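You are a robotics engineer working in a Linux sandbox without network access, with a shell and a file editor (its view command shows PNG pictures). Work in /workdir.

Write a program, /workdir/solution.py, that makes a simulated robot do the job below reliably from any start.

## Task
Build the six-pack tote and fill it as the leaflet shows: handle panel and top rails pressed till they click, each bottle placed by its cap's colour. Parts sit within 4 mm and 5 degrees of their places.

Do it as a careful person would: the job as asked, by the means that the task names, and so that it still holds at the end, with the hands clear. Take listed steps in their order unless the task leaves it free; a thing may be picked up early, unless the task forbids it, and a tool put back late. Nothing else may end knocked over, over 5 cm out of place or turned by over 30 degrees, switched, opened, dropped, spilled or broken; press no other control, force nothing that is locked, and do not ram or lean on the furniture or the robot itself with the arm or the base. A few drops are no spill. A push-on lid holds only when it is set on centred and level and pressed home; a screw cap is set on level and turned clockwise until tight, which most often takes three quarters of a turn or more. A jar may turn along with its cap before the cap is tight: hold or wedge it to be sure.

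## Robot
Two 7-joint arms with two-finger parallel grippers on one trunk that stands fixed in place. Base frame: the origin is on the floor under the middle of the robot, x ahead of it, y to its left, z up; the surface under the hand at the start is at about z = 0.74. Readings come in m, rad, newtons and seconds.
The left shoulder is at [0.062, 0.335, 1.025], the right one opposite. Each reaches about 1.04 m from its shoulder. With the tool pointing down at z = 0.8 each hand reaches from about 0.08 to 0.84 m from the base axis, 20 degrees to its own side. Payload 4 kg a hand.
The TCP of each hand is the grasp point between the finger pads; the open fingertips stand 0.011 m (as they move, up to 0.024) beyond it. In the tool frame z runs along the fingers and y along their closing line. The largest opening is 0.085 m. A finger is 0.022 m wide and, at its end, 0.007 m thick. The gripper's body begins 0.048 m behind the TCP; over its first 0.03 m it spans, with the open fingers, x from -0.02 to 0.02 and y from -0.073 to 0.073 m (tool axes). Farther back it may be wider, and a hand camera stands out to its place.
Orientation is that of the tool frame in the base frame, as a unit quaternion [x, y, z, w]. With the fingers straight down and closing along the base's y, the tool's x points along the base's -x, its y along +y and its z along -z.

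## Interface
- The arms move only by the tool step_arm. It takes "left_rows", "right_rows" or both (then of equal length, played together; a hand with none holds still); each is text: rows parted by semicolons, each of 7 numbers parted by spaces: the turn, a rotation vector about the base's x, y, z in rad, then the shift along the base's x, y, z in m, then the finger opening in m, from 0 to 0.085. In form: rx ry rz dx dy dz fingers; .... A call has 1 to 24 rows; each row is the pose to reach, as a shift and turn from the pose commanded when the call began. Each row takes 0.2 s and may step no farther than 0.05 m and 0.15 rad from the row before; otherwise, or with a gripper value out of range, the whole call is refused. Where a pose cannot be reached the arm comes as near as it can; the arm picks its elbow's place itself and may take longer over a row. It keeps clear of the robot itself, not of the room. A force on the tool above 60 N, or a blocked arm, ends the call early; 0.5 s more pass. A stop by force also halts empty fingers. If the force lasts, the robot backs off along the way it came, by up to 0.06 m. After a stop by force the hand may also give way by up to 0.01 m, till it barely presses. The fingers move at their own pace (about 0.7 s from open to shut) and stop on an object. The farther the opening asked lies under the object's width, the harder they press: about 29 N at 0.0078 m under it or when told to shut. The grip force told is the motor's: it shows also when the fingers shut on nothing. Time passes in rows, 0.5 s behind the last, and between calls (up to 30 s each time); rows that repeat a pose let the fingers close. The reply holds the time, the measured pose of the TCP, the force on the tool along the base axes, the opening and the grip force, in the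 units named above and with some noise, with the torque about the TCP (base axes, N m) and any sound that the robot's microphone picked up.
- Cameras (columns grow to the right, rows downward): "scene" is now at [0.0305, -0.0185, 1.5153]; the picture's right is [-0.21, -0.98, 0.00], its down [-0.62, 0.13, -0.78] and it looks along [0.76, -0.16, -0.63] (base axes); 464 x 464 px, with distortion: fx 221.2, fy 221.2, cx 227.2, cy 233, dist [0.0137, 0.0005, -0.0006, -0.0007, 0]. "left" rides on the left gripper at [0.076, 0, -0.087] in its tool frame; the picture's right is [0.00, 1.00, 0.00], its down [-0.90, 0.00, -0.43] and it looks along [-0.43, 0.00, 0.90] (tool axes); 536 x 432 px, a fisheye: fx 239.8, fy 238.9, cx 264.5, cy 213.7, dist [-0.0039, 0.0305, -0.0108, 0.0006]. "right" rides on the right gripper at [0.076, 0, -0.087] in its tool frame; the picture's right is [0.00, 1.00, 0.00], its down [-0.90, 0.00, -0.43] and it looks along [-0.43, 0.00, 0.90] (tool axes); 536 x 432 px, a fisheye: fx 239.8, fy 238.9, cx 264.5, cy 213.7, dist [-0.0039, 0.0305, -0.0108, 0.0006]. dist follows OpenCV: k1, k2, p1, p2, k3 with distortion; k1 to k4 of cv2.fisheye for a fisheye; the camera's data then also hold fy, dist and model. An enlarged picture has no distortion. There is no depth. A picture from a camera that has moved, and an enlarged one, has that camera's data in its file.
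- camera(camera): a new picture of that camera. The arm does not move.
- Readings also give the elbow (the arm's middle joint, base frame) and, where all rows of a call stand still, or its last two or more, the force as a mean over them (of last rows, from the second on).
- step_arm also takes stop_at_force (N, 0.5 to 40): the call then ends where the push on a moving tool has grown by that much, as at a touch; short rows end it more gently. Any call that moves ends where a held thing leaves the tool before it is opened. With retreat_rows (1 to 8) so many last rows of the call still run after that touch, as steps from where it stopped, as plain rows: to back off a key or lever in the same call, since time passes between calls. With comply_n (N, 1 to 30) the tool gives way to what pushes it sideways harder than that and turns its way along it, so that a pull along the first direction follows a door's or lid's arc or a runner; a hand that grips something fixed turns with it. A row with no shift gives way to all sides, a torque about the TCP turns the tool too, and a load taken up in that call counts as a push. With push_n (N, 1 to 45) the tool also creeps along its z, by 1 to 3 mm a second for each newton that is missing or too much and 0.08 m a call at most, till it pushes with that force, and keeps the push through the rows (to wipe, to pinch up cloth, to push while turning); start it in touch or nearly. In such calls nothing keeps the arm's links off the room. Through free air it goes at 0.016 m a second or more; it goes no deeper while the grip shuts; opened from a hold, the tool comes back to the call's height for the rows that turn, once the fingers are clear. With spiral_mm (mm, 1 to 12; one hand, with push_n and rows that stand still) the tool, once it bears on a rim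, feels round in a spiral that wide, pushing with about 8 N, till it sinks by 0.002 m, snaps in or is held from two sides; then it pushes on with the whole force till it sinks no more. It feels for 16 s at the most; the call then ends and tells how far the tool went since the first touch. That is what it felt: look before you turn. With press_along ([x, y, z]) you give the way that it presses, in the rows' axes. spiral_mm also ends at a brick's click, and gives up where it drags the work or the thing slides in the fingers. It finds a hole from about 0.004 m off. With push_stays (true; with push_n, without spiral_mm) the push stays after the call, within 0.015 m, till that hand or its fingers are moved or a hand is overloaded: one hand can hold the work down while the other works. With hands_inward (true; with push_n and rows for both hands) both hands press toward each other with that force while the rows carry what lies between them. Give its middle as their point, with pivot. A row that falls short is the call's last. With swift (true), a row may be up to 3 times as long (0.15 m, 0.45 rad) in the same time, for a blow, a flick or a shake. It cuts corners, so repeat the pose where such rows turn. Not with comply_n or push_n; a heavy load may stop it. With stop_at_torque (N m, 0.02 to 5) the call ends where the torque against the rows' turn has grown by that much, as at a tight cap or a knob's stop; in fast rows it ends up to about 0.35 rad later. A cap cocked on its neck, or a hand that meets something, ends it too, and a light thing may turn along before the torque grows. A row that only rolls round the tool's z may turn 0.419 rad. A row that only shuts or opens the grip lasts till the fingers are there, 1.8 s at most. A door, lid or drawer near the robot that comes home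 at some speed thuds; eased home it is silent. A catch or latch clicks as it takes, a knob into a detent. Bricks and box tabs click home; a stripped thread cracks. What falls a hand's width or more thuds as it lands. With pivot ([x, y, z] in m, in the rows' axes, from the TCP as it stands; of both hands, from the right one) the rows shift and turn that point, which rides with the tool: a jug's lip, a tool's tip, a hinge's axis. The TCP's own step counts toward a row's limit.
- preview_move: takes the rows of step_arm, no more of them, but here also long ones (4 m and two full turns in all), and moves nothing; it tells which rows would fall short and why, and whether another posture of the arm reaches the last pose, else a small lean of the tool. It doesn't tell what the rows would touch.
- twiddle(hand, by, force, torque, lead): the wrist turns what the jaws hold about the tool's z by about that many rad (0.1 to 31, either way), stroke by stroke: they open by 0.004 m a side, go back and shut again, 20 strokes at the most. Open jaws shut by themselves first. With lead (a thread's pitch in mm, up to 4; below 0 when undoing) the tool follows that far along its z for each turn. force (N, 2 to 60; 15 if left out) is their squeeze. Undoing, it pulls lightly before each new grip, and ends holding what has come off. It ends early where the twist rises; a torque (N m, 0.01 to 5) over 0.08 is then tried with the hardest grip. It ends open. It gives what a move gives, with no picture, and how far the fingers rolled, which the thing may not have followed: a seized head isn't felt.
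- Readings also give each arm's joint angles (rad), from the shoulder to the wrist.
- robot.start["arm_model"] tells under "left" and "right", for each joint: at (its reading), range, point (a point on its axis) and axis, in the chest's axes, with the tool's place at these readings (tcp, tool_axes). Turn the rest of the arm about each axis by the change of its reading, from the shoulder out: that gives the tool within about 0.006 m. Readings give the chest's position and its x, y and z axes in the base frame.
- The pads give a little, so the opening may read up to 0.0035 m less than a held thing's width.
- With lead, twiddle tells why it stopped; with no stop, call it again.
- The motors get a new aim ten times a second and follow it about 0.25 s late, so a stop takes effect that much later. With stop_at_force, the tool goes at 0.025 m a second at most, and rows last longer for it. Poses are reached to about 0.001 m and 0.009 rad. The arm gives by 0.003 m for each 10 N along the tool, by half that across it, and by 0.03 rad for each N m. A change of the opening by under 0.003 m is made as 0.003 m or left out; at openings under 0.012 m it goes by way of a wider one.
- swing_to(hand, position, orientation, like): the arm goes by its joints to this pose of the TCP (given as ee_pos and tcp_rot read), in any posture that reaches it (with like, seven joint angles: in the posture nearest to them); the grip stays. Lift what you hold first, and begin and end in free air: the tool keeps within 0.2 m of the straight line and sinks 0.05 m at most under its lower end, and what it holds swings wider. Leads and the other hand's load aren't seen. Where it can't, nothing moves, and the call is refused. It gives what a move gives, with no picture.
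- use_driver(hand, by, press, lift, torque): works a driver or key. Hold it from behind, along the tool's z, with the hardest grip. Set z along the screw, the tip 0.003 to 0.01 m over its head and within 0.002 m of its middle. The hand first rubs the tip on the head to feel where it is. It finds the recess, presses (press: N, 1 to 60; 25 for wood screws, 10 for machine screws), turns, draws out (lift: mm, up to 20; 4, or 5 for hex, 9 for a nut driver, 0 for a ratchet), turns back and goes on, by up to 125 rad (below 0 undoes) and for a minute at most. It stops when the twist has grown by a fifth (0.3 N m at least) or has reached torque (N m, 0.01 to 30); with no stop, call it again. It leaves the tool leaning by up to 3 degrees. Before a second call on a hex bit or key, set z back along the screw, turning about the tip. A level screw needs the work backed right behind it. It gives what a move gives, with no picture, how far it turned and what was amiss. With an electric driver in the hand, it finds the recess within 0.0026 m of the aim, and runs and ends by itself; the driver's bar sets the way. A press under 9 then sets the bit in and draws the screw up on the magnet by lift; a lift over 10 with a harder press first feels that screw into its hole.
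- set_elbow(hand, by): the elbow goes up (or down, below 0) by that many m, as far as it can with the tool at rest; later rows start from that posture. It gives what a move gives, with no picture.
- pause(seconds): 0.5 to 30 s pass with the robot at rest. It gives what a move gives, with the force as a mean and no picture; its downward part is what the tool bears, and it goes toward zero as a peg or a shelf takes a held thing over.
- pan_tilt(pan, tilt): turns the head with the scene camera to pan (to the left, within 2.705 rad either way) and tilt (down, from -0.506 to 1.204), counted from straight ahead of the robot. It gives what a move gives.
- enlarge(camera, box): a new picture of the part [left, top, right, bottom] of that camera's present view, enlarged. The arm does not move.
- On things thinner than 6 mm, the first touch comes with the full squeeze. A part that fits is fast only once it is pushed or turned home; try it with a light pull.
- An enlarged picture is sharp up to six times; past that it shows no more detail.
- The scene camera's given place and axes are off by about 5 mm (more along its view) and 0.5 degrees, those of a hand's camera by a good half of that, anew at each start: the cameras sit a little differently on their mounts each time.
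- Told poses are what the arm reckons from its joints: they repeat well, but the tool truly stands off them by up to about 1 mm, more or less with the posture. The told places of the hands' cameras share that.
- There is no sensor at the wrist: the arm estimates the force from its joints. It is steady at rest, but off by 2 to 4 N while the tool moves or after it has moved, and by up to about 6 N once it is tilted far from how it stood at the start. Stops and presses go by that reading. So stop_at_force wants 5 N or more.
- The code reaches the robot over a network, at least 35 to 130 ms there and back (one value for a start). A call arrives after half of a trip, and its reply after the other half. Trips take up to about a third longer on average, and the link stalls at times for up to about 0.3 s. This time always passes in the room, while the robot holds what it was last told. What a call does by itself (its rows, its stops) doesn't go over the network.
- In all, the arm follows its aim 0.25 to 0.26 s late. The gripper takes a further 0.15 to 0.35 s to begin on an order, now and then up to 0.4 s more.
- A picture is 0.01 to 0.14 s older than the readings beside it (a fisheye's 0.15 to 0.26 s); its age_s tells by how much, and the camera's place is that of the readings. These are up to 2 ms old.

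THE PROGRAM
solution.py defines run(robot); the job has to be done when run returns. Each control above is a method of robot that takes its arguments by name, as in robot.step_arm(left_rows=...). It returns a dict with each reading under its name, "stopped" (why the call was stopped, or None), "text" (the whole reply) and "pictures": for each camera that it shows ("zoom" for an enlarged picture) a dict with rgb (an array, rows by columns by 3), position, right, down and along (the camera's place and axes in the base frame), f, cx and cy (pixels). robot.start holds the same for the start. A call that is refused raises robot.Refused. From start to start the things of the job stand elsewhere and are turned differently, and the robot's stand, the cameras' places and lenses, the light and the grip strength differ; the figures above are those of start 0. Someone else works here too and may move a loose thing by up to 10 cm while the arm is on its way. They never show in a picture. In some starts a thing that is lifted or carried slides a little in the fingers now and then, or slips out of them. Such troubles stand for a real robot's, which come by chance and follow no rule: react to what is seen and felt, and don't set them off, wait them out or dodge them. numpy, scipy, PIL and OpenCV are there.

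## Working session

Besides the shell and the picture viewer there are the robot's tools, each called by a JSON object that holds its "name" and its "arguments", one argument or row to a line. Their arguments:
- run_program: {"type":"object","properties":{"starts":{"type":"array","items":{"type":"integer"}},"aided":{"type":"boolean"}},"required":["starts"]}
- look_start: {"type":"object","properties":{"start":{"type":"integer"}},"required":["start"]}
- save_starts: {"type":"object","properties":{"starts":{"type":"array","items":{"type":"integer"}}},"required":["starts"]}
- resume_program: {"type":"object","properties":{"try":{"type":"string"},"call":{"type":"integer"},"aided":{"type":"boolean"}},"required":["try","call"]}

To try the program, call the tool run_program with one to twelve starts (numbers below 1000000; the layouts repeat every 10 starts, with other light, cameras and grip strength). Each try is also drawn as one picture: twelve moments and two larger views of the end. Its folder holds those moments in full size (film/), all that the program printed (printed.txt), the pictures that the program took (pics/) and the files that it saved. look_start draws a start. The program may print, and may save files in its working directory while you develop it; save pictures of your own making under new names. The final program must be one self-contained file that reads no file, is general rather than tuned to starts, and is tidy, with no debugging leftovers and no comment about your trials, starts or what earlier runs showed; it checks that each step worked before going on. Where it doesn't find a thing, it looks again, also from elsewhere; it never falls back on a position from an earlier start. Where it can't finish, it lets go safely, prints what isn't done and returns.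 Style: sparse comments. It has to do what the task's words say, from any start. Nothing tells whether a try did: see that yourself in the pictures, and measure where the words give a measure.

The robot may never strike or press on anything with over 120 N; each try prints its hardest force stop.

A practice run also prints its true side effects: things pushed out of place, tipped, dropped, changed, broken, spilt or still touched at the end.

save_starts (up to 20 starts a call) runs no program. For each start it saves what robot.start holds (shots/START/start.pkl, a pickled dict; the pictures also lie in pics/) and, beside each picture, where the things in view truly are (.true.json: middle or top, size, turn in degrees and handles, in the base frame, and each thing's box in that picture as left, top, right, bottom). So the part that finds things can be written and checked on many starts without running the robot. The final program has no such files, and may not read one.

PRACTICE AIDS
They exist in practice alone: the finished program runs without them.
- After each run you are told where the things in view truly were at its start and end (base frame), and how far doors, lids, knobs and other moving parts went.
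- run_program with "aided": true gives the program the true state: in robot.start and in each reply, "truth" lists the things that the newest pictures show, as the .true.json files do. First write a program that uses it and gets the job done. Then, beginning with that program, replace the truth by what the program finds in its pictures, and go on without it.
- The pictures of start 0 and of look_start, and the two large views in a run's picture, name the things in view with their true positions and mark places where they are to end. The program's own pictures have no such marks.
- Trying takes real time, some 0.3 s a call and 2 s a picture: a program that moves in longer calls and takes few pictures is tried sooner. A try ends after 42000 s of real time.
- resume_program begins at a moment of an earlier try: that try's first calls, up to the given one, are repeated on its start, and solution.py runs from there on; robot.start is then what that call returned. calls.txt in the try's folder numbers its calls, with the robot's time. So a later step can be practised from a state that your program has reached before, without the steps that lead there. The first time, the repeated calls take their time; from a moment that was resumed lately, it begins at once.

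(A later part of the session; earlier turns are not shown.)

```bash
cd /workdir; cat src/d_arm.py src/e_eyes.py
```

```text
# ---------------------------------------------------------------- arms

WIDE = 0.085
UPPER_ARM, FOREARM, LONGEST, SHORTEST = 0.421, 0.3145, 0.725, 0.3
OUTWARD = 40
LIMB = Shape().solid([(55 * np.cos(a), 55 * np.sin(a), z) for a in np.arange(6) * np.pi / 3 for z in (-205, 205)])


def limb(a, b):
    """A link of an arm from a to b."""
    along = unit(b - a)
    side = unit(np.cross(along, [0.3, 0.5, 0.81]))
    return LIMB, pose((a + b) / 2, np.array([side, np.cross(along, side), along]).T)


class Arm:
    def __init__(self, robot, name):
        self.robot, self.name = robot, name
        self.side = 1 if name == "left" else -1
        model, chest = robot.start["arm_model"][name], np.array(robot.start["chest position"])
        self.shoulder = np.array(model["point"][1]) + chest
        self.hand_length = np.linalg.norm(np.subtract(model["point"][5], model["tcp"]))
        self.opening, self.heard = WIDE, []
        self.load = self.hold = self.held_width = None
        self.rest = pose((0.4, 0.6 * self.side, 1.15), pointing(35 * self.side, 20))
        self.read(robot.start)
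        self.aim = self.T

    def read(self, reply):
        def get(key):
            return np.array(reply[f"{self.name}_{key}"], float)

        self.T = pose(get("ee_pos"), Rotation.from_quat(get("tcp_rot")).as_matrix())
        self.q, self.force, self.elbow = get("joint angles"), get("ft_force"), get("elbow")
        self.width, self.squeeze = float(get("gripper_width")), float(get("grasp_force"))
        if self.load:
            self.load.T = self.T @ self.hold
        self.heard += [line for line in reply["text"].lower().splitlines() if "sound" in line or "heard" in line]
        return reply

    def wrist(self, T):
        return T[:3, 3] - self.hand_length * T[:3, 2]

    def posture(self, T, swivel=0):
        """The wrist's distance, the elbow's place and the joint angles at a tool pose, with the elbow up or swivelled out."""
        x, y, z = wrist = self.wrist(T) - self.shoulder
        distance = math.hypot(x, y, z)
        fold = math.acos(max(-1, min(1, (distance ** 2 + FOREARM ** 2 - UPPER_ARM ** 2) / (2 * distance * FOREARM))))
        forearm = (about(2, math.atan2(y, x)) @ about(1, -math.asin(z / distance))
                   @ about(0, -self.side * swivel * DEG) @ about(1, fold))
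        upper, A = wrist - FOREARM * forearm[:, 0], forearm.T @ T[:3, :3]
        swing, lift = math.atan2(upper[1], upper[0]), math.atan2(math.hypot(*upper[:2]), upper[2])
        hinge = forearm[:, 1] @ about(2, swing) @ about(1, lift)
        return distance, self.shoulder + upper, [
            -self.side * swing, lift, self.side * math.atan2(-hinge[0], hinge[1]), math.acos(min(1, upper @ forearm[:, 0] / UPPER_ARM)),
            self.side * math.atan2(A[1, 2], -A[2, 2]), math.acos(max(-1, min(1, A[0, 2]))), -self.side * math.atan2(A[0, 1], A[0, 0])]

    def slack(self, T, swivel=0):
        """How far inside its reach the arm stays at a tool pose, clear of the trunk, its joints' ends and a straight wrist."""
        distance, _, (*_, roll, bend, spin) = self.posture(T, swivel)
        spare = min(2.4 - abs(roll), bend - 0.3, 1.95 - bend, 2.85 - abs(spin), (160 - abs(self.twist(T))) * DEG)
        x, y, _ = self.wrist(T) * (1, self.side, 1)
        return min(LONGEST - distance, distance - SHORTEST, 0.15 * spare, max(x - 0.18 + 0.2 * min(y + 0.1, 0), y - 0.25))

    def swivel(self, T):
        """How far out the elbow should stand at a tool pose."""
        slack = self.slack(T)
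        return OUTWARD if slack < 0.025 and self.slack(T, OUTWARD) > slack + 0.01 else 0

    def pieces(self, T=None):
        """The hand and the arm, where they are or would be at a tool pose."""
        T, elbow = (self.T, self.elbow) if T is None else (T, self.posture(T)[1])
        return hand_at(T, self.width) + [limb(self.shoulder, elbow), limb(elbow, self.wrist(T))]

    def bearing(self, point):
        out = point - self.shoulder
        return math.atan2(out[1], out[0]) / DEG

    def twist(self, T):
        """How far the hand is turned from heading straight away from the shoulder."""
        return wrap(math.atan2(T[0, 1], -T[1, 1]) / DEG - self.bearing(self.wrist(T)))

    def way(self, A, B, shares):
        """Poses on the line from A to B, turning the way round that the wrist allows."""
        a, b = (self.bearing(self.wrist(T)) + self.twist(T) for T in (A, B))
        A, B = pose(A[:3, 3], turn("z", -a) @ A[:3, :3]), pose(B[:3, 3], turn("z", -b) @ B[:3, :3])
        steps = [(between(A, B, s), a + s * (b - a)) for s in shares]
        return [pose(T[:3, 3], turn("z", heading) @ T[:3, :3]) for T, heading in steps]

    def length(self, A, B):
        """The length of a move, with three radians counted as a metre."""
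        steps = self.way(A, B, np.linspace(0, 1, 5))
        return max(apart(A, B)[0] * MM, sum(apart(a, b)[1] for a, b in zip(steps, steps[1:])) * DEG / 3)

    def send(self, poses, **options):
        """One call through these poses; tells why it stopped, if it did."""
        rows = [[*Rotation.from_matrix(T[:3, :3] @ self.aim[:3, :3].T).as_rotvec(), *(T[:3, 3] - self.aim[:3, 3]),
                 self.opening] for T in poses]
        text = "; ".join(" ".join(f"{x:.5f}" for x in row) for row in rows)
        reply = self.read(self.robot.step_arm(**{self.name + "_rows": text}, **options))
        stopped = reply["stopped"] or ("out of reach" if "out of reach" in reply["text"] else None)
        self.aim = self.T if stopped else poses[-1]
        if self.load and (self.width < self.held_width / 2 or "left the tool" in str(stopped)):
            note("DROP", self.load.name, self.load.T, self.width / MM)
            raise Dropped(self)
        return stopped

    def move(self, *targets, speed=0.04, **options):
        """Goes straight from target to target, easing in and out; speed is in m a row."""
        poses, last = [], self.aim
        for target in targets:
            count = int(self.length(last, target) / speed + 0.999)
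            steps = np.r_[0.5, np.ones(count - 1), 0.5] if count * speed > 0.011 and count > (speed < 0.01) else np.ones(max(count, 1))
            poses += self.way(last, target, np.cumsum(steps) / steps.sum())
            last = target
        for part in np.array_split(np.array(poses), (len(poses) + 21) // 22):
            stopped = self.send(part, **options)
            if stopped:
                return stopped

    def raise_elbow(self):
        if np.linalg.norm(self.elbow - self.posture(self.T)[1]) > 0.06 and not self.swivel(self.T):
            self.read(self.robot.set_elbow(hand=self.name, by=0.3))

    @property
    def arrived(self):
        distance, angle = apart(self.T, self.aim)
        return distance < 4 and angle < 2

    @property
    def resting(self):
        return apart(self.aim, self.rest)[0] < 5

    def resync(self):
        """Takes the pose at rest as the aim, after a call that has shifted it."""
        self.send([self.aim] * 3)
        self.aim = self.T

    @property
    def wound(self):
        return self.q[5] < 0.1 or abs(self.q[2]) > 1.2

    def carry(self, *places, **options):
        """Brings the load through these poses, keeping the present gap between aim and tool."""
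        return self.move(*[T @ inv(self.load.T) @ self.aim for T in places], **options)

    def grip(self, opening):
        self.opening = opening
        self.send([self.aim] * 2)
        return self.width

    def seize(self, thing, grasp, width):
        """Closes the fingers on a thing of this width; tells whether they hold it."""
        if abs(self.grip(0) - width) > (6 if thing.round else 3) * MM:
            return False
        hold = inv(self.T) @ thing.T
        self.load, self.held_width = thing, self.width
        self.hold = pose((0, -apply(hold, grasp[:3, 3])[1], 0)) @ hold
        return True

    def swing(self, T, swivel=0):
        quat = Rotation.from_matrix(T[:3, :3]).as_quat()
        self.read(self.robot.swing_to(hand=self.name, position=T[:3, 3].tolist(), orientation=quat.tolist(),
                                      like=self.posture(T, swivel)[2]))
        self.aim = self.T


# ---------------------------------------------------------------- cameras

class Eyes:
    def __init__(self, robot, arms):
        self.robot, self.arms = robot, arms
        self.lens = {name: View(picture, name) for name, picture in robot.start["pictures"].items()}
        self.riding = {name: inv(arm.T) @ self.lens[name].told for name, arm in arms.items()}
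        self.mount = {name: np.zeros(6) for name in self.lens}
        self.white = {name: np.ones(3) for name in self.lens}

    def place(self, camera):
        told = self.arms[camera].T @ self.riding[camera] if camera in self.arms else self.lens[camera].told
        return nudged(told, self.mount[camera])

    def look(self, camera, points=None, margin=0.01):
        """A new picture, enlarged round the points if there are any."""
        lens, box = self.lens[camera], None
        if points is not None:
            local = apply(inv(self.place(camera)), points)
            pixels = lens.pixels(local)
            pixels = pixels[lens.inside(pixels, -20)]
            if len(pixels) > 1:
                rim = margin * lens.f[0] / np.median(np.linalg.norm(local, axis=1))
                size = np.clip(((np.ptp(pixels, axis=0) + 2 * rim) / lens.size).max(), 1 / 6, 1) * lens.size
                corner = np.clip((pixels.min(0) + pixels.max(0) - size) / 2, 0, lens.size - size)
                if camera == "scene" or size[0] < 0.62 * lens.size[0]:
                    box = [int(x) for x in (*corner, *(corner + size))]
        if box:
            picture = self.robot.enlarge(camera=camera, box=box)["pictures"]["zoom"]
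        else:
            picture = self.robot.camera(camera=camera)["pictures"][camera]
            self.lens[camera] = View(picture, camera)
        blockers = [piece for name, arm in self.arms.items() for piece in arm.pieces()
                    if name != camera or piece[0] is not CAMERA]
        return View(picture, camera, self.mount[camera], self.white[camera], blockers)

    def balance(self, view, points):
        """Evens out a camera's brightness and colour cast by the table top under these points."""
        pixels = view.project(points)
        rgb = view.colours(pixels[view.inside(pixels)])
        rgb = rgb[(rgb[:, 2] > 1.05 * rgb[:, 0]) & (rgb[:, 2] > 40)]
        if len(rgb) > 30:
            gain = np.median(rgb, 0) / (96, 118, 127)
            view.white = self.white[view.camera] = gain.mean() * np.clip(gain / gain.mean(), 0.85, 1.15)

    def calibrate(self, sightings, T):
        """Finds how the cameras sit, and the pose of a body near T, from fits of it in single views."""
        cameras = sorted({view.camera for view, _ in sightings})
        doubt = np.concatenate([spread(30, 30, 0.6, 0.05, 0.05, 5)] + [
            spread(5, 5, 9, 0.6, 0.6, 0.6) if c == "scene" else spread(2, 2, 5, 0.3, 0.3, 0.3) for c in cameras])

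        def misses(x):
            nudges = (x * doubt).reshape(-1, 6)
            return np.concatenate([x] + [
                offset(nudged(T, nudges[0]), nudged(view.told, nudges[1 + cameras.index(view.camera)]) @ inv(view.T) @ body.T)
                / np.hypot(body.error, spread(0.4, 0.4, 0.4, 0.1, 0.1, 0.1)) for view, body in sightings])

        nudges = (least_squares(misses, np.zeros(len(doubt)), loss="soft_l1", f_scale=2).x * doubt).reshape(-1, 6)
        self.mount.update(zip(cameras, nudges[1:]))
        return nudged(T, nudges[0])
```

```bash
cd /workdir; cat src/f_plan.py
```

```text
# ---------------------------------------------------------------- the things of the job, grasps and routes

class Kind:
    """A sort of part: its thickness, the top edge by which it is taken, and how far above its seat it first meets the tote.

    Spans are places (x, z, axis, width) where the fingers can also close across its edges.
    """

    def __init__(self, name, pieces, thickness, top, half_edge, entry, spans=()):
        self.name, self.pieces, self.spans = name, pieces, spans
        self.thickness, self.top, self.half_edge, self.entry = (x * MM for x in (thickness, top, half_edge, entry))
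        self.wide, self.loose = self.thickness + np.array((12, 6) if half_edge else (24, 14)) * MM


def across(places, z, width):
    return [(x, z, 2, width) for x in sorted({*places, *(-x for x in places)})]


SLAT_SPANS = across((0, 25, 50, 75, 95), SLAT_HEIGHT / 2, SLAT_HEIGHT)
END_PANEL = Kind("end panel", END, 12, WALL, 84, TONGUE, [(x, WALL + z, 0, 20) for x in (-TENON_AT, TENON_AT) for z in (12, 14)])
CROSS_DIVIDER = Kind("divider", DIVIDER, 6, 70, 60, TONGUE, across((62.5, 66), 35, 70))
HANDLE_PANEL = Kind("handle panel", HANDLE, 8, 205, 48, WALL, across((0, 14, 26), 194.5, 21) + [(0, -12.5, 0, 44)])
PLAIN = Kind("plain slat", PLAIN_SLAT, 6, SLAT_HEIGHT, 48, WALL, SLAT_SPANS)
NAMED = Kind("name slat", NAME_SLAT, 6, SLAT_HEIGHT, 48, WALL, SLAT_SPANS)
TOP_RAIL = Kind("top rail", RAIL, 18, RAIL_HEIGHT, 48, 12, across((0, 15, 58, 70), RAIL_HEIGHT / 2, RAIL_HEIGHT))
BOTTLES = {c: Kind(c + "-capped bottle", bottle_pieces(c), 29, BOTTLE_HEIGHT, 0, WALL + RAIL_HEIGHT) for c in CAPS}
ROOMY = 8 * MM
Plan = namedtuple("Plan", "cost arm grasp start goal widths")
PAD = np.array(list(product(np.linspace(-9, 9, 5), [0], np.linspace(-12, 22, 9)))) * MM


class Thing(Body):
    """Something on the table; base is the thing that it stands in, and seat its place in the tote.

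    A held part is bound for a seat once its grip suits that. The trace is the last picture of it before a fall.
    """

    def __init__(self, name, pieces, T, kind=None, base=None):
        super().__init__(pieces, T)
        self.name, self.kind, self.base, self.shape = name, kind, base, self.pieces[0][0]
        self.seat = self.bound = self.origin = None
        self.fallen, self.fitted, self.trace = False, False, ()

    @property
    def away(self):
        """How a hand comes to this thing."""
        return backed if self.fallen else raised

    @property
    def round(self):
        return self.kind in BOTTLES.values()


def part(kind, T, base=None):
    return Thing(kind.name, kind.pieces, T, kind, base)


def together(things, doubt=None):
    """One body made of several, in the frame of the first."""
    back = inv(things[0].T)
    return Body([(shape, back @ T) for thing in things for shape, T in thing.placed()], things[0].T, doubt)


def put(things, T):
    """Moves things as one till the first is at T."""
    change = T @ inv(things[0].T)
    for thing in things:
        thing.T = change @ thing.T


def pieces_of(things):
    return [piece for thing in things for piece in thing.placed()]


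@cache
def grasps(kind):
    """Tool poses on a part, in its frame, each with a cost for how poorly it holds."""
    if kind in BOTTLES.values():
        by_neck = [(lean, z, abs(lean - 48) / 60) for lean, z in ((60, 196), (50, 195), (42, 196), (35, 197), (28, 196))]
        by_cap = [(lean, 214, 1.2) for lean in (10, 25, 40, 50)]
        return [(pose((0, 0, z * MM), pointing(heading, lean)), cost)
                for heading, (lean, z, cost) in product(range(0, 360, 15), by_neck + by_cap)]
    found = []
    for heading, lean, along, depth in product((0, 180), (0, 7, 14, 21, 30, 40, 50), np.linspace(-1, 1, 13) * kind.half_edge,
                                               np.array([10, 14, 18, 26, 34]) * MM):
        tips = (24 * np.cos(lean * DEG) + 11 * np.sin(lean * DEG)) * MM
        T = pose((along, 0, kind.top + tips - depth), pointing(heading, lean))
        hold = kind.pieces.holds(apply(T, PAD)).mean()
        if hold > 0.1 and depth < 0.6 * kind.top + 3 * MM and gap(hand_at(T, kind.wide), [(kind.pieces, np.eye(4))]) > 3 * MM:
            found.append((T, 1.1 - 2 * min(hold, 0.55) + 6 * abs(along) + lean / 250))
    return found


@cache
def pinches(kind):
    """Tool poses all round a flat part, for when it has fallen, by the width between the fingers."""
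    shape, found = kind.pieces, {kind.thickness: []}
    middle = shape.skin[0].mean(0)

    def add(width, T, cost, room):
        if gap(hand_at(T, width + 12 * MM), [(shape, np.eye(4))]) > room:
            found.setdefault(width, []).append((T, cost + 4 * np.linalg.norm(apply(T, (0, 0, 0.015)) - middle)))

    for angle, roll, share, depth in product(range(0, 360, 20), (0, 180), np.linspace(0, 1, 7), (13 * MM, 24 * MM)):
        R = turn("y", angle) @ pointing(0, 0, roll)
        x, _, z = (shape.wires @ R).T
        aside = x.min() + 8 * MM + share * (np.ptp(x) - 16 * MM)
        T = pose(R @ (aside, 0, z[np.abs(x - aside) < 11 * MM].min(initial=1) + depth - 24 * MM), R)
        hold = shape.holds(apply(T, PAD)).mean()
        if hold > 0.15:
            add(kind.thickness, T, 1.1 - 2 * min(hold, 0.55), 3 * MM)
    for (x, z, axis, width), face, lean, roll in product(kind.spans, (-1, 1), (0, -10, 10, -22, 22, -35, 35), (0, 180)):
        closing, inward = np.eye(3)[axis], face * np.eye(3)[1]
        R = np.array([np.cross(closing, inward), closing, inward]).T @ turn("y", lean) @ turn("z", roll)
        tip = np.array([x, 0, z]) * MM + inward * (kind.thickness / 2 - (1.4 + 11 * abs(np.sin(lean * DEG))) * MM)
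        area = min(shape.holds(apply(pose(tip, R), np.array(list(product(range(-10, 11), [side * (width / 2 - 1.5)], np.arange(-12, 0) + 0.5))) * MM)).sum()
                   for side in (-1, 1))
        if area > 22:
            add(width * MM, backed(pose(tip, R), fingertip(width) * MM), 0.3 + 25 / area + abs(lean) / 100, 0.5 * MM)
    return found


def backed(T, distance):
    return shifted(T, -distance * T[:3, 2])


def raised(T, distance):
    return shifted(T, distance * UP)


class Stage:
    """The poses, each with a cost, that a thing may have at one end of a move, and what stands round them.

    The hand comes and goes as away tells. Without swivels, the arm's reach is not asked.
    """

    def __init__(self, poses, obstacles, widths, rise, swivels=(0,), away=raised, least=1.2 * MM):
        self.poses, self.obstacles, self.widths, self.rise, self.swivels = poses, obstacles, widths, rise, swivels
        self.away, self.least, self.known = away, least, {}

    def reachable(self, arm, grasp):
        if not self.swivels:
            yield from self.poses
        for (T, cost), swivel in product(self.poses, self.swivels):
            slack = arm.slack(T @ grasp, swivel)
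            slack = min(slack, arm.slack(self.away(T @ grasp, self.rise), swivel)) if slack > 0 else 0
            if slack > 0:
                cost += swivel / 100
                beyond = max(-arm.side * (T[1, 3] + 0.1) - 0.1, 0)
                yield T, cost + 1.5 * max(1 - slack / 0.04, 0) ** 2 + abs(arm.twist(T @ grasp)) / 300 + 4 * beyond

    def room(self, T, grasp):
        key = id(T), id(grasp)
            room = ROOMY
            for width, distance in zip(self.widths + self.widths[:1] * 2, (0, 0, 0.02, 0.045)):
                room = gap(hand_at(self.away(T @ grasp, distance), width), self.obstacles, room) if room > 0 else room
            self.known[key] = room, T, grasp
        return self.known[key][0]


def anywhere(obstacles=(), widths=(0,), least=0):
    """A stage in the thing's own frame."""
    return Stage([(np.eye(4), 0)], obstacles, list(widths), 0, (), backed, least)


def plans(arms, holds, first, last):
    """Arms, grasps, starts and goals for a move, the cheapest first."""
    tick, stages = count(), (last, first)
    heap = sorted((cost, next(tick), 0, arm, grasp, ()) for arm, (grasp, cost) in product(arms, holds))
    budget = len(first.known) + len(last.known) + 1200
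    while heap and len(first.known) + len(last.known) < budget:
        cost, _, done, arm, grasp, poses = heappop(heap)
        if done == 4:
            yield Plan(cost, arm, grasp, *poses[::-1], first.widths)
        elif done < 2:
            for T, extra in stages[done].reachable(arm, grasp):
                heappush(heap, (cost + extra, next(tick), done + 1, arm, grasp, poses + (T,)))
        else:
            room = stages[done - 2].room(poses[done - 2], grasp)
            if room > stages[done - 2].least:
                heappush(heap, (cost + 2 * (1 - room / ROOMY) ** 2 - 0.55, next(tick), done + 1, arm, grasp, poses))


def route(arm, goal, obstacles):
    """Poses by which an arm gets to a goal with room for its hand and its load, which stays low; None if there is no way."""
    plenty, tier = (0.016, 0.012) if arm.load else (0.02, 0.04)

    def room(T):
        load = arm.load.placed(T @ arm.hold) if arm.load else []
        return gap(hand_at(T, max(arm.opening, arm.width)) + load, obstacles, plenty)

    def spare(stops, floor):
        least = plenty
        legs = [arm.way(A, B, np.linspace(0, 1, int(arm.length(A, B) / 0.02) + 2)[1:]) for A, B in zip(stops, stops[1:])]
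        poses = [T for leg in legs for T in leg]
        if min(slack(T) for T in poses) < reach:
            return -1
        for i in np.random.default_rng(0).permutation(len(poses)):
            T = poses[i]
            allowed = min(tight + 0.1 * np.linalg.norm((T - end)[:2, 3]) for tight, end in ends)
            least = min(least, room(T) + max(plenty - allowed, 0))
            if least <= floor:
                break
        return least

    def over(T, height, pull):
        T = pose((*T[:2, 3], max(height, T[2, 3])), T[:3, :3])
        for _ in range(15):
            if arm.posture(T)[0] < LONGEST - 0.005:
                break
            T = shifted(T, 0.01 * pull)
        return T

    def slack(T):
        return max(arm.slack(T, swivel) for swivel in swivels)

    def hug(stops):
        """The same way, with its rise put off for as long as that saves height."""
        ground, A, B = stops[:3]
        poses, best, most = arm.way(A, B, np.linspace(0, 1, int(arm.length(A, B) / 0.015) + 2)), [A], 0.08
        for drop in np.arange((A - ground)[2, 3], 0.025, -tier):
            lower = [raised(T, -drop) for T in poses]
            free = next((i for i, T in enumerate(lower) if room(T) < 0.85 * plenty or slack(T) < reach), len(poses)) - 1
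            if free * drop > most:
                best, most = [lower[0], lower[free], poses[free]], free * drop
        return [ground] + best + stops[2:]

    def tidy(stops):
        return [B for A, B in zip([start] + stops, stops) if B is goal or max(apart(A, B)) > 1]

    start = arm.aim
    swivels = {0, arm.swivel(start), arm.swivel(goal)}
    reach = min(0, slack(start), slack(goal)) - 4 * MM
    ends = [(room(T), T) for T in (start, goal)]
    low = min(start[2, 3], goal[2, 3])
    ways = [[goal]]
    for height, pull in product(low + np.arange(0, 0.45, tier), (0, -30 * arm.side, 30 * arm.side)):
        A, B = (over(T, height, turn("z", pull) @ (-1, 0, 0)) for T in (start, goal))
        middle = arm.way(A, B, [0.5])[0]
        ways += [[A, B, goal], [A, over(shifted(middle, (-0.08, 0, 0)), height, -np.eye(3)[0]), B, goal]][:1 + (pull == 0)]
    best, most = None, 0.002
    for stops in ways:
        least = spare([start] + tidy(stops), most)
        if least > most:
            best, most = stops, least
            if least > 0.85 * plenty:
                break
    if best and arm.load and len(best) > 2:
        lower = hug(hug([start] + best)[::-1])[::-1][1:]
        if spare([start] + tidy(lower), 0.9 * most) > 0.9 * most:
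            best = lower
    return best and tidy(best)


def midair(holds, load, obstacles, level):
    """A cost and a pose for a part in the air at which two arms, each given with its grasp, reach it; None if there is none."""
    middle = np.mean([grasp[:3, 3] for _, grasp in holds], 0)

    def at(R, place):
        return pose(place, R) @ pose(-middle)

    def ease(T):
        return min(arm.slack(backed(T @ grasp, distance)) for arm, grasp in holds for distance in (0, 0.07))

    turns = Rotation.random(3000, random_state=0).as_matrix()
    for _, grasp in holds:
        tilts = (turns @ grasp[:3, :3])[:, 2]
        turns = turns[(tilts[:, 2] < -0.05) & (np.abs(tilts[:, 1]) < 0.85)]
    turns = sorted(turns, key=lambda R: -ease(at(R, (0.6, 0, level + 0.2))))[:12]
    options = [(3 * height - 25 * min(ease(T), 0.045) + 3 * abs(x - 0.66), T)
               for R, x, y, height in product(turns, (0.54, 0.6, 0.66, 0.72), (-0.2, -0.1, 0, 0.1), (0.12, 0.18, 0.24, 0.3))
               for T in [at(R, (x, y, level + height))] if ease(T) > 0.01]
    for cost, T in sorted(options, key=lambda option: option[0])[:150]:
        a, b = (arm.pieces(T @ grasp) for arm, grasp in holds)
        if gap(a + b + load.placed(T), obstacles) > 0.025 and min(gap(a[2:], b), gap(a, b[2:])) > 0.01:
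            return cost + 1, T
```

```bash
cd /workdir; cat src/g_bench.py
```

```text
# ---------------------------------------------------------------- knowing where things are

ON_TABLE = spread(5, 5, 0.5, 0.1, 0.1, 3)
IN_RACK = spread(3, 0.7, 0.4, 0.6, 0.2, 0.4)
ANYHOW = spread(5, 5, 5, 4, 4, 4)
CAMERA_DOUBT = spread(0.6, 0.6, 0.8, 0.12, 0.12, 0.12)


class Bench:
    def __init__(self, robot):
        self.robot = robot
        self.arms = {name: Arm(robot, name) for name in HANDS}
        self.eyes = Eyes(robot, self.arms)
        self.things, self.lost, self.height = [], [], 0.74
        self.rng = np.random.default_rng(0)

    def family(self, thing):
        root = thing.base or thing
        return [root] + [t for t in self.things if t.base is root]

    def around(self, *but):
        """The table and everything on it or held over it, but for these things."""
        return pieces_of(t for t in self.things if t not in but) + [(self.table, flat(0, 0, self.height - 5 * MM))]

    def other(self, arm):
        return next(a for a in self.arms.values() if a is not arm)

    def on_table(self, points, margin):
        return np.array([cv2.pointPolygonTest(self.rim, (float(p[0]), float(p[1])), True) > margin for p in points])

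    def travel(self, arm, goal, speed=0.04):
        other = self.other(arm)
        if arm.swivel(goal) and not arm.load and not arm.swivel(arm.aim):
            self.park(other)
            self.park(arm)
            arm.swing(pose((*goal[:2, 3], self.height + 0.34), goal[:3, :3]), OUTWARD)
        stops = route(arm, goal, self.around(arm.load) + other.pieces())
        if not stops and not other.resting:
            self.travel(other, other.rest)
            stops = route(arm, goal, self.around(arm.load) + other.pieces())
        if not stops:
            raise Trouble(f"the {arm.name} arm has no free way")
        for stop in stops:
            stopped = arm.move(stop, speed=speed)
            if not stopped and not arm.arrived:
                note("missed", arm.name, apart(arm.T, stop), stop, arm.q)
                stopped = arm.send([stop] * 3)
            if stopped or not arm.arrived:
                arm.aim = arm.T
                raise Trouble(f"the {arm.name} arm did not arrive: {stopped}")
            arm.raise_elbow()

    def park(self, arm):
        if not arm.resting:
            try:
                self.travel(arm, arm.rest)
            except Trouble:
                self.withdraw(arm)
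        if arm.wound:
            arm.swing(arm.rest)

    def withdraw(self, arm):
        """Lifts a hand that has no straight way back well over everything, and swings it to rest."""
        arm.move(shifted(arm.aim, 0.03 * UP), speed=0.01, stop_at_force=10)
        for _ in range(8):
            if arm.T[2, 3] < self.height + 0.36:
                arm.move(shifted(arm.aim, (-0.01 * (arm.T[0, 3] > 0.6), 0, 0.05)), speed=0.02, stop_at_force=10)
        arm.swing(arm.rest)

    def park_free(self):
        for arm in self.arms.values():
            if not arm.load:
                self.park(arm)

    def peer(self, arm, point, heading, lean, distance):
        """Points a hand's camera at a place, from as near to this direction as the arm has room for."""
        T = backed(pose(point, pointing(heading, lean)), distance)
        while arm.posture(T)[0] > LONGEST - 0.02:
            T = shifted(T, -0.01 * unit((arm.wrist(T) - arm.shoulder) * (1, 1, 0)))
        while gap(hand_at(T, WIDE), self.around(), 0.04) < 0.035:
            T = shifted(T, (-0.005, 0, 0.01))
        self.travel(arm, T)

    def find_table(self):
        view = self.eyes.look("scene")
        places = grid(np.array([0.8, 0]), 0.96, 0.012)
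        points = np.c_[places, np.full(len(places), self.height)][np.abs(places[:, 0] - 0.8) < 0.5]
        self.eyes.balance(view, points)
        pixels = view.project(points)
        blue = (view.likeness(view.colours(pixels), "table") > 0.5) & view.inside(pixels)
        mask = cv2.morphologyEx(blue.reshape(-1, 161).astype(np.uint8), cv2.MORPH_OPEN, np.ones((3, 3)))
        count, labels, stats, _ = cv2.connectedComponentsWithStats(cv2.dilate(mask, np.ones((5, 5))))
        if count < 2:
            raise Trouble("the table is not in view")
        top = points[(labels * mask).ravel() == 1 + stats[1:, cv2.CC_STAT_AREA].argmax()]
        self.rim = cv2.boxPoints(cv2.minAreaRect(top[:, :2].astype(np.float32)))
        self.table = Shape("table").solid([(*corner / MM, z) for corner in self.rim for z in (-40, 0)])
        self.top = points[self.on_table(points, 0.01)]

    def overview(self):
        corners = apply(flat(0, 0, self.height), self.table.hull)
        return self.eyes.look("scene", np.vstack([corners, corners + 0.15 * UP]))

    def seek(self, things, view, places, others):
        """Searches a view for things that move as one; tells how well they match."""
        body = Body(LEAFLET_FOOT, things[0].T) if things[0].pieces is LEAFLET else together(things)
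        period = 1 if things[0].round else 360 if len(things) > 1 else 84 if body.pieces is LEAFLET_FOOT else 180
        yaws = yaw_of(body.T) + np.arange(-period / 2, period / 2, 6) + (period == 1) / 2
        match = search(body, view, places, yaws, others)
        put(things, body.T)
        return match

    def measure(self, things, views, doubt=ON_TABLE, reach=(6, 2, 1.2)):
        """Fits things that move as one; tells what share of their edges is found."""
        body = together(things, doubt * (1, 1, 1, 1, 1, 0.001) if things[0].round else doubt)
        fit(views, [body], self.around(*things), reach, CAMERA_DOUBT if len(views) > 1 else None)
        if body.support > 0.4:
            put(things, body.T)
        return body.support * (body.seen > 15)

    def locate(self, thing):
        """Finds a thing afresh with the scene camera, near where it last was."""
        things = self.family(thing)
        corners = together(things).corners()
        view = self.eyes.look("scene", corners, 0.04)
        before = things[0].T
        best = self.measure(things, [view], reach=(12, 4, 1.5)), things[0].T
        if best[0] < 0.75:
            places = grid(before[:3, 3], 0.132, 0.012)
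            view = self.eyes.look("scene", corners, 0.14)
            if self.seek(things, view, places[self.on_table(places, 0)], self.around(*things)[:-1]) > 0.3:
                support = self.measure(things, [self.eyes.look("scene", together(things).corners(), 0.02)])
                best = max(best, (support, things[0].T), key=lambda pair: pair[0])
        if best[0] < 0.8:
            note("located", things[0].name, best[0], best[1])
        put(things, best[1] if best[0] > 0.55 else before)
        return best[0] > 0.55

    def viewpoints(self):
        """Views of the table: from the head, then from each free hand."""
        yield self.overview()
        x, y, z = self.top.mean(0)
        for arm in self.arms.values():
            for aside, heading in ((0.4, 0), (0.1, -30)) if not arm.load else ():
                self.travel(arm, pose((x - 0.18, y + aside * arm.side, z + 0.4), pointing(heading * arm.side, 45)))
                yield self.eyes.look(arm.name)
            self.park_free()

    def hunt(self, things):
        """Searches the whole table for things that move as one."""
        before = things[0].T
        for view in self.viewpoints():
            if self.seek(things, view, self.taken(view), self.around(*things)[:-1]) > 0.3:
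                if self.measure(things, [self.eyes.look(view.camera, together(things).corners(), 0.03)], reach=(12, 4, 1.5)) > 0.6:
                    note("hunted", things[0].name, view.camera, things[0].T)
                    return True
        put(things, before)
        return False

    def taken(self, view):
        """The places on the table where a view shows something else than its top."""
        pixels = view.project(self.top)
        return self.top[(view.likeness(view.colours(pixels), "table") < 0.5) & view.inside(pixels), :2]

    def find(self, thing):
        self.park_free()
        if not (self.locate(thing) or self.hunt(self.family(thing))):
            raise Trouble(f"the {thing.name} is not to be seen")

    def match(self, thing, views, guesses):
        """Fits a flat part from several guesses of its pose and takes the best; tells what share of its edges is found."""
        middle = pose(thing.shape.ball[0])
        bodies = [Body([(thing.shape, inv(middle))], T @ middle, ANYHOW) for T in guesses]
        for body in bodies:
            fit(views, [body], self.around(thing), (10, 3, 1.2))
        marks = [body.seen * (body.support - 0.45) for body in bodies]
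        best = next(body for body, mark in zip(bodies, marks) if mark >= max(marks) - 0.04 * abs(max(marks)))
        note("match", thing.name, best.support, best.seen, np.round(marks)[:12], best.T)
        if best.support > 0.55 and best.seen > 25:
            thing.T = best.T @ inv(middle)
            return best.support
        return 0

    def lose(self, thing):
        thing.base = thing.seat = thing.bound = None
        thing.fallen, thing.fitted = True, False
        self.things.remove(thing)
        self.lost.append(thing)

    def track(self, thing):
        """Finds how a part has come to rest after a fall."""
        shape, known, overview = thing.shape, self.around(), self.overview()
        relief, views = Relief(known, self.height), []
        for heading, lean, trace in ((45, 22, thing.trace), (0, 40, thing.trace), (90, 15, ())):
            clues = [Clues(overview, shape.colour, known, *trace)] + [Clues(view, shape.colour, known) for view in views]
            guess = rummage(shape, clues, relief, self.rng)[:1]
            spot = apply(guess[0], shape.ball[0]) if guess and coverage(shape, clues, guess) > 4e-4 else thing.T[:3, 3]
            spot = np.r_[spot[:2], min(spot[2], self.height + 0.06)]
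            box = spot + np.array(list(product((-0.13, 0.13), (-0.13, 0.13), (-0.03, 0.06))))
            fresh = [self.eyes.look("scene", box)]
            for arm in self.arms.values():
                try:
                    self.peer(arm, spot, -heading * arm.side, lean, 0.22)
                    fresh.append(self.eyes.look(arm.name, box))
                except Trouble:
                    pass
                self.park(arm)
            clues += [Clues(view, shape.colour, known) for view in fresh]
            views += fresh
            guesses = [T @ flip for T in rummage(shape, clues, relief, self.rng) for flip in shape.unlike]
            fell_at = thing.T
            if guesses and self.match(thing, views, guesses) > 0.62 and coverage(shape, clues, [thing.T]) > 8e-4:
                note("TRACKED", thing.name, thing.T, coverage(shape, clues, [thing.T]) * 1e4)
                thing.T = max((thing.T @ flip for flip in shape.flips[0]), key=lambda T: T[2, 2])
                if thing.kind is TOP_RAIL and thing.T[2, 2] > 0.995 and thing.T[2, 3] < self.height + 3 * MM:
                    thing.T, thing.fallen = flat(*thing.T[:2, 3], self.height, yaw_of(thing.T)), False
                self.lost.remove(thing)
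                return self.things.append(thing)
            thing.T = fell_at
        raise Trouble(f"the {thing.name} is not to be seen")

    def review(self):
        """Looks whether the things still stand where they did, and finds those that do not."""
        self.park_free()
        if self.lost:
            self.locate(self.floor)
            tote = self.family(self.floor)
            view = self.eyes.look("scene", together(tote).corners())
            for thing in tote[1:]:
                body = Body(thing.pieces, thing.T, spread(1.5, 1.5, 1, 1, 1, 1))
                fit([view], [body], self.around(thing), (4, 1.5), spacing=4)
                note("still", thing.name, body.support, body.seen)
                if body.support < 0.4 and body.seen > 60:
                    self.lose(thing)
        for thing in self.lost[::-1]:
            self.track(thing)
        view = self.overview()
        resting = [t for t in self.things if not t.fallen and all(t is not arm.load for arm in self.arms.values())]
        for thing in resting:
            if not thing.base:
                things = self.family(thing)
                body = together(things, ON_TABLE * 0.3)
                fit([view], [body], self.around(*things), (2,), spacing=3)
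                if body.support < 0.72 and body.seen > 25:
                    before = thing.T
                    found = self.locate(thing)
                    if not found or apart(before, thing.T)[0] > 5:
                        note("MOVED", thing.name, found, body.support, before, thing.T)
        for thing in resting:
            thing.trace = view, thing.placed()

    def read_cap(self, bottle):
        rim = apply(bottle.T, [about(2, a) @ (r * MM, 0, z * MM) for a in np.arange(16) * np.pi / 8 for r, z in ((9, 228), (14, 226))])
        view = self.eyes.look("scene", rim)
        r, g, b = np.log(view.colours(view.project(rim)) / view.white + 4).mean(0)
        hues = {"yellow": (r + g) / 2 - b, "red": 1.3 * (r - g), "blue": b - r}
        bottle.kind = BOTTLES[max(hues, key=hues.get)]
        if bottle.name != bottle.kind.name or sorted(hues.values())[1] > 0.7 * max(hues.values()):
            note("CAP", bottle.name, hues)
        bottle.name = bottle.kind.name

    def survey(self):
        self.things = []
        for arm in self.arms.values():
            arm.send([shifted(arm.aim, s * ((0.42, 0.3 * arm.side, 1.15) - arm.aim[:3, 3])) for s in np.linspace(0, 1, 15)[1:]])
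            arm.swing(arm.rest)
        self.find_table()
        x, y, z = self.top.mean(0) - self.eyes.place("scene")[:3, 3]
        self.robot.pan_tilt(pan=np.arctan2(y, x), tilt=np.arctan2(-z, np.hypot(x, y)))
        self.find_table()

        def rack(name, shape, kinds, pitch, foot):
            base = Thing(name, shape, level)
            return [base] + [part(kind, level @ flat(0, (i - (len(kinds) - 1) / 2) * pitch, foot, 0), base)
                             for i, kind in enumerate(kinds)]

        level = flat(*self.top.mean(0))
        self.floor = Thing("floor", FLOOR, shifted(level, FLOOR_HEIGHT * MM * UP))
        self.leaflet = Thing("leaflet", LEAFLET, level)
        groups = [[self.floor], [self.leaflet],
                  rack("panel rack", PANEL_RACK, [CROSS_DIVIDER] * 2 + [END_PANEL] * 2 + [HANDLE_PANEL], 0.038, 0.018),
                  rack("slat rack", SLAT_RACK, [PLAIN] * 2 + [NAMED] * 2 + [PLAIN] * 2, 0.034, 0.006)]
        groups += [[part(kind, level)] for kind in 2 * list(BOTTLES.values()) + 2 * [TOP_RAIL]]
        view = self.overview()
        for things in groups:
            if self.seek(things, view, self.taken(view), pieces_of(self.things)) < 0.3 and not self.hunt(things):
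                raise Trouble(f"a {things[0].name} is not to be seen")
            self.things += things
        self.floor.T = self.floor.T @ flat(0, 0, 0, wrap(yaw_of(self.floor.T), 180) - yaw_of(self.floor.T))
        self.calibrate()
        for thing, *_ in groups:
            self.find(thing)
            if thing.round:
                self.read_cap(thing)

    def calibrate(self):
        """Looks at the floor from several sides to learn how the cameras sit on their mounts."""
        sightings = []

        def sight(view):
            self.eyes.balance(view, self.top)
            body = Body(FLOOR, self.floor.T, spread(10, 10, 8, 1, 1, 2))
            fit([view], [body], self.around(self.floor), (20, 6, 2, 1.2))
            if body.support > 0.6 and body.seen > 40:
                sightings.append((view, body))

        sight(self.eyes.look("scene", self.floor.corners(), 0.03))
        seen_from = self.eyes.place("scene")
        for arm in self.arms.values():
            for heading, lean, height in ((20 * arm.side - 20, 45, 0.14), (-95 * arm.side, 25, 0.17), (-20 * arm.side, 10, 0.17)):
                self.peer(arm, self.floor.T[:3, 3], heading, lean, height)
                sight(self.eyes.look(arm.name))
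            self.park(arm)
        if any(sum(view.camera == name for view, _ in sightings) < 2 for name in HANDS):
            raise Trouble("the hand cameras do not find the floor")
        T = self.eyes.calibrate(sightings, self.floor.T)
        self.height = T[2, 3] - FLOOR_HEIGHT * MM
        change = self.eyes.place("scene") @ inv(seen_from)
        for thing in self.things:
            if not thing.base:
                to = change @ thing.T
                put(self.family(thing), flat(*to[:2, 3], self.height, yaw_of(to)))
        self.rim = apply(change, np.c_[self.rim, np.full(4, self.height)])[:, :2].astype(np.float32)
        self.floor.T = flat(*T[:3, 3], yaw_of(T))
        note("calibrated", self.floor.T, *[np.r_[m[:3] / MM, m[3:] / DEG] for m in self.eyes.mount.values()])

    def read_leaflet(self):
        """The cap colours of the plan from above, far row first, each row from the left."""
        for _ in range(3):
            spots = apply(self.leaflet.T @ LEANING, [(x * MM, 0, z * MM) for z in (61.6, 30.2) for x in (-97.5, -125.7, -154)])
            view = self.eyes.look("scene", spots, 0.04)
            maps = np.dstack([cv2.GaussianBlur(view.likeness(view.image, c), (0, 0), 2) for c in CAPS])
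            shifts = grid(np.zeros(2), 30, 2)
            marks = view.colours(view.project(spots) + shifts[:, None], maps)
            marks = marks[marks.max(2).sum(1).argmax()]
            colours = [CAPS[i] for i in marks.argmax(1)]
            note("leaflet", colours, marks.max(1))
            if marks.max(1).min() > 0.3 and sorted(colours) == sorted(2 * CAPS):
                return colours
            self.locate(self.leaflet)
        raise Trouble("the leaflet cannot be read")
```

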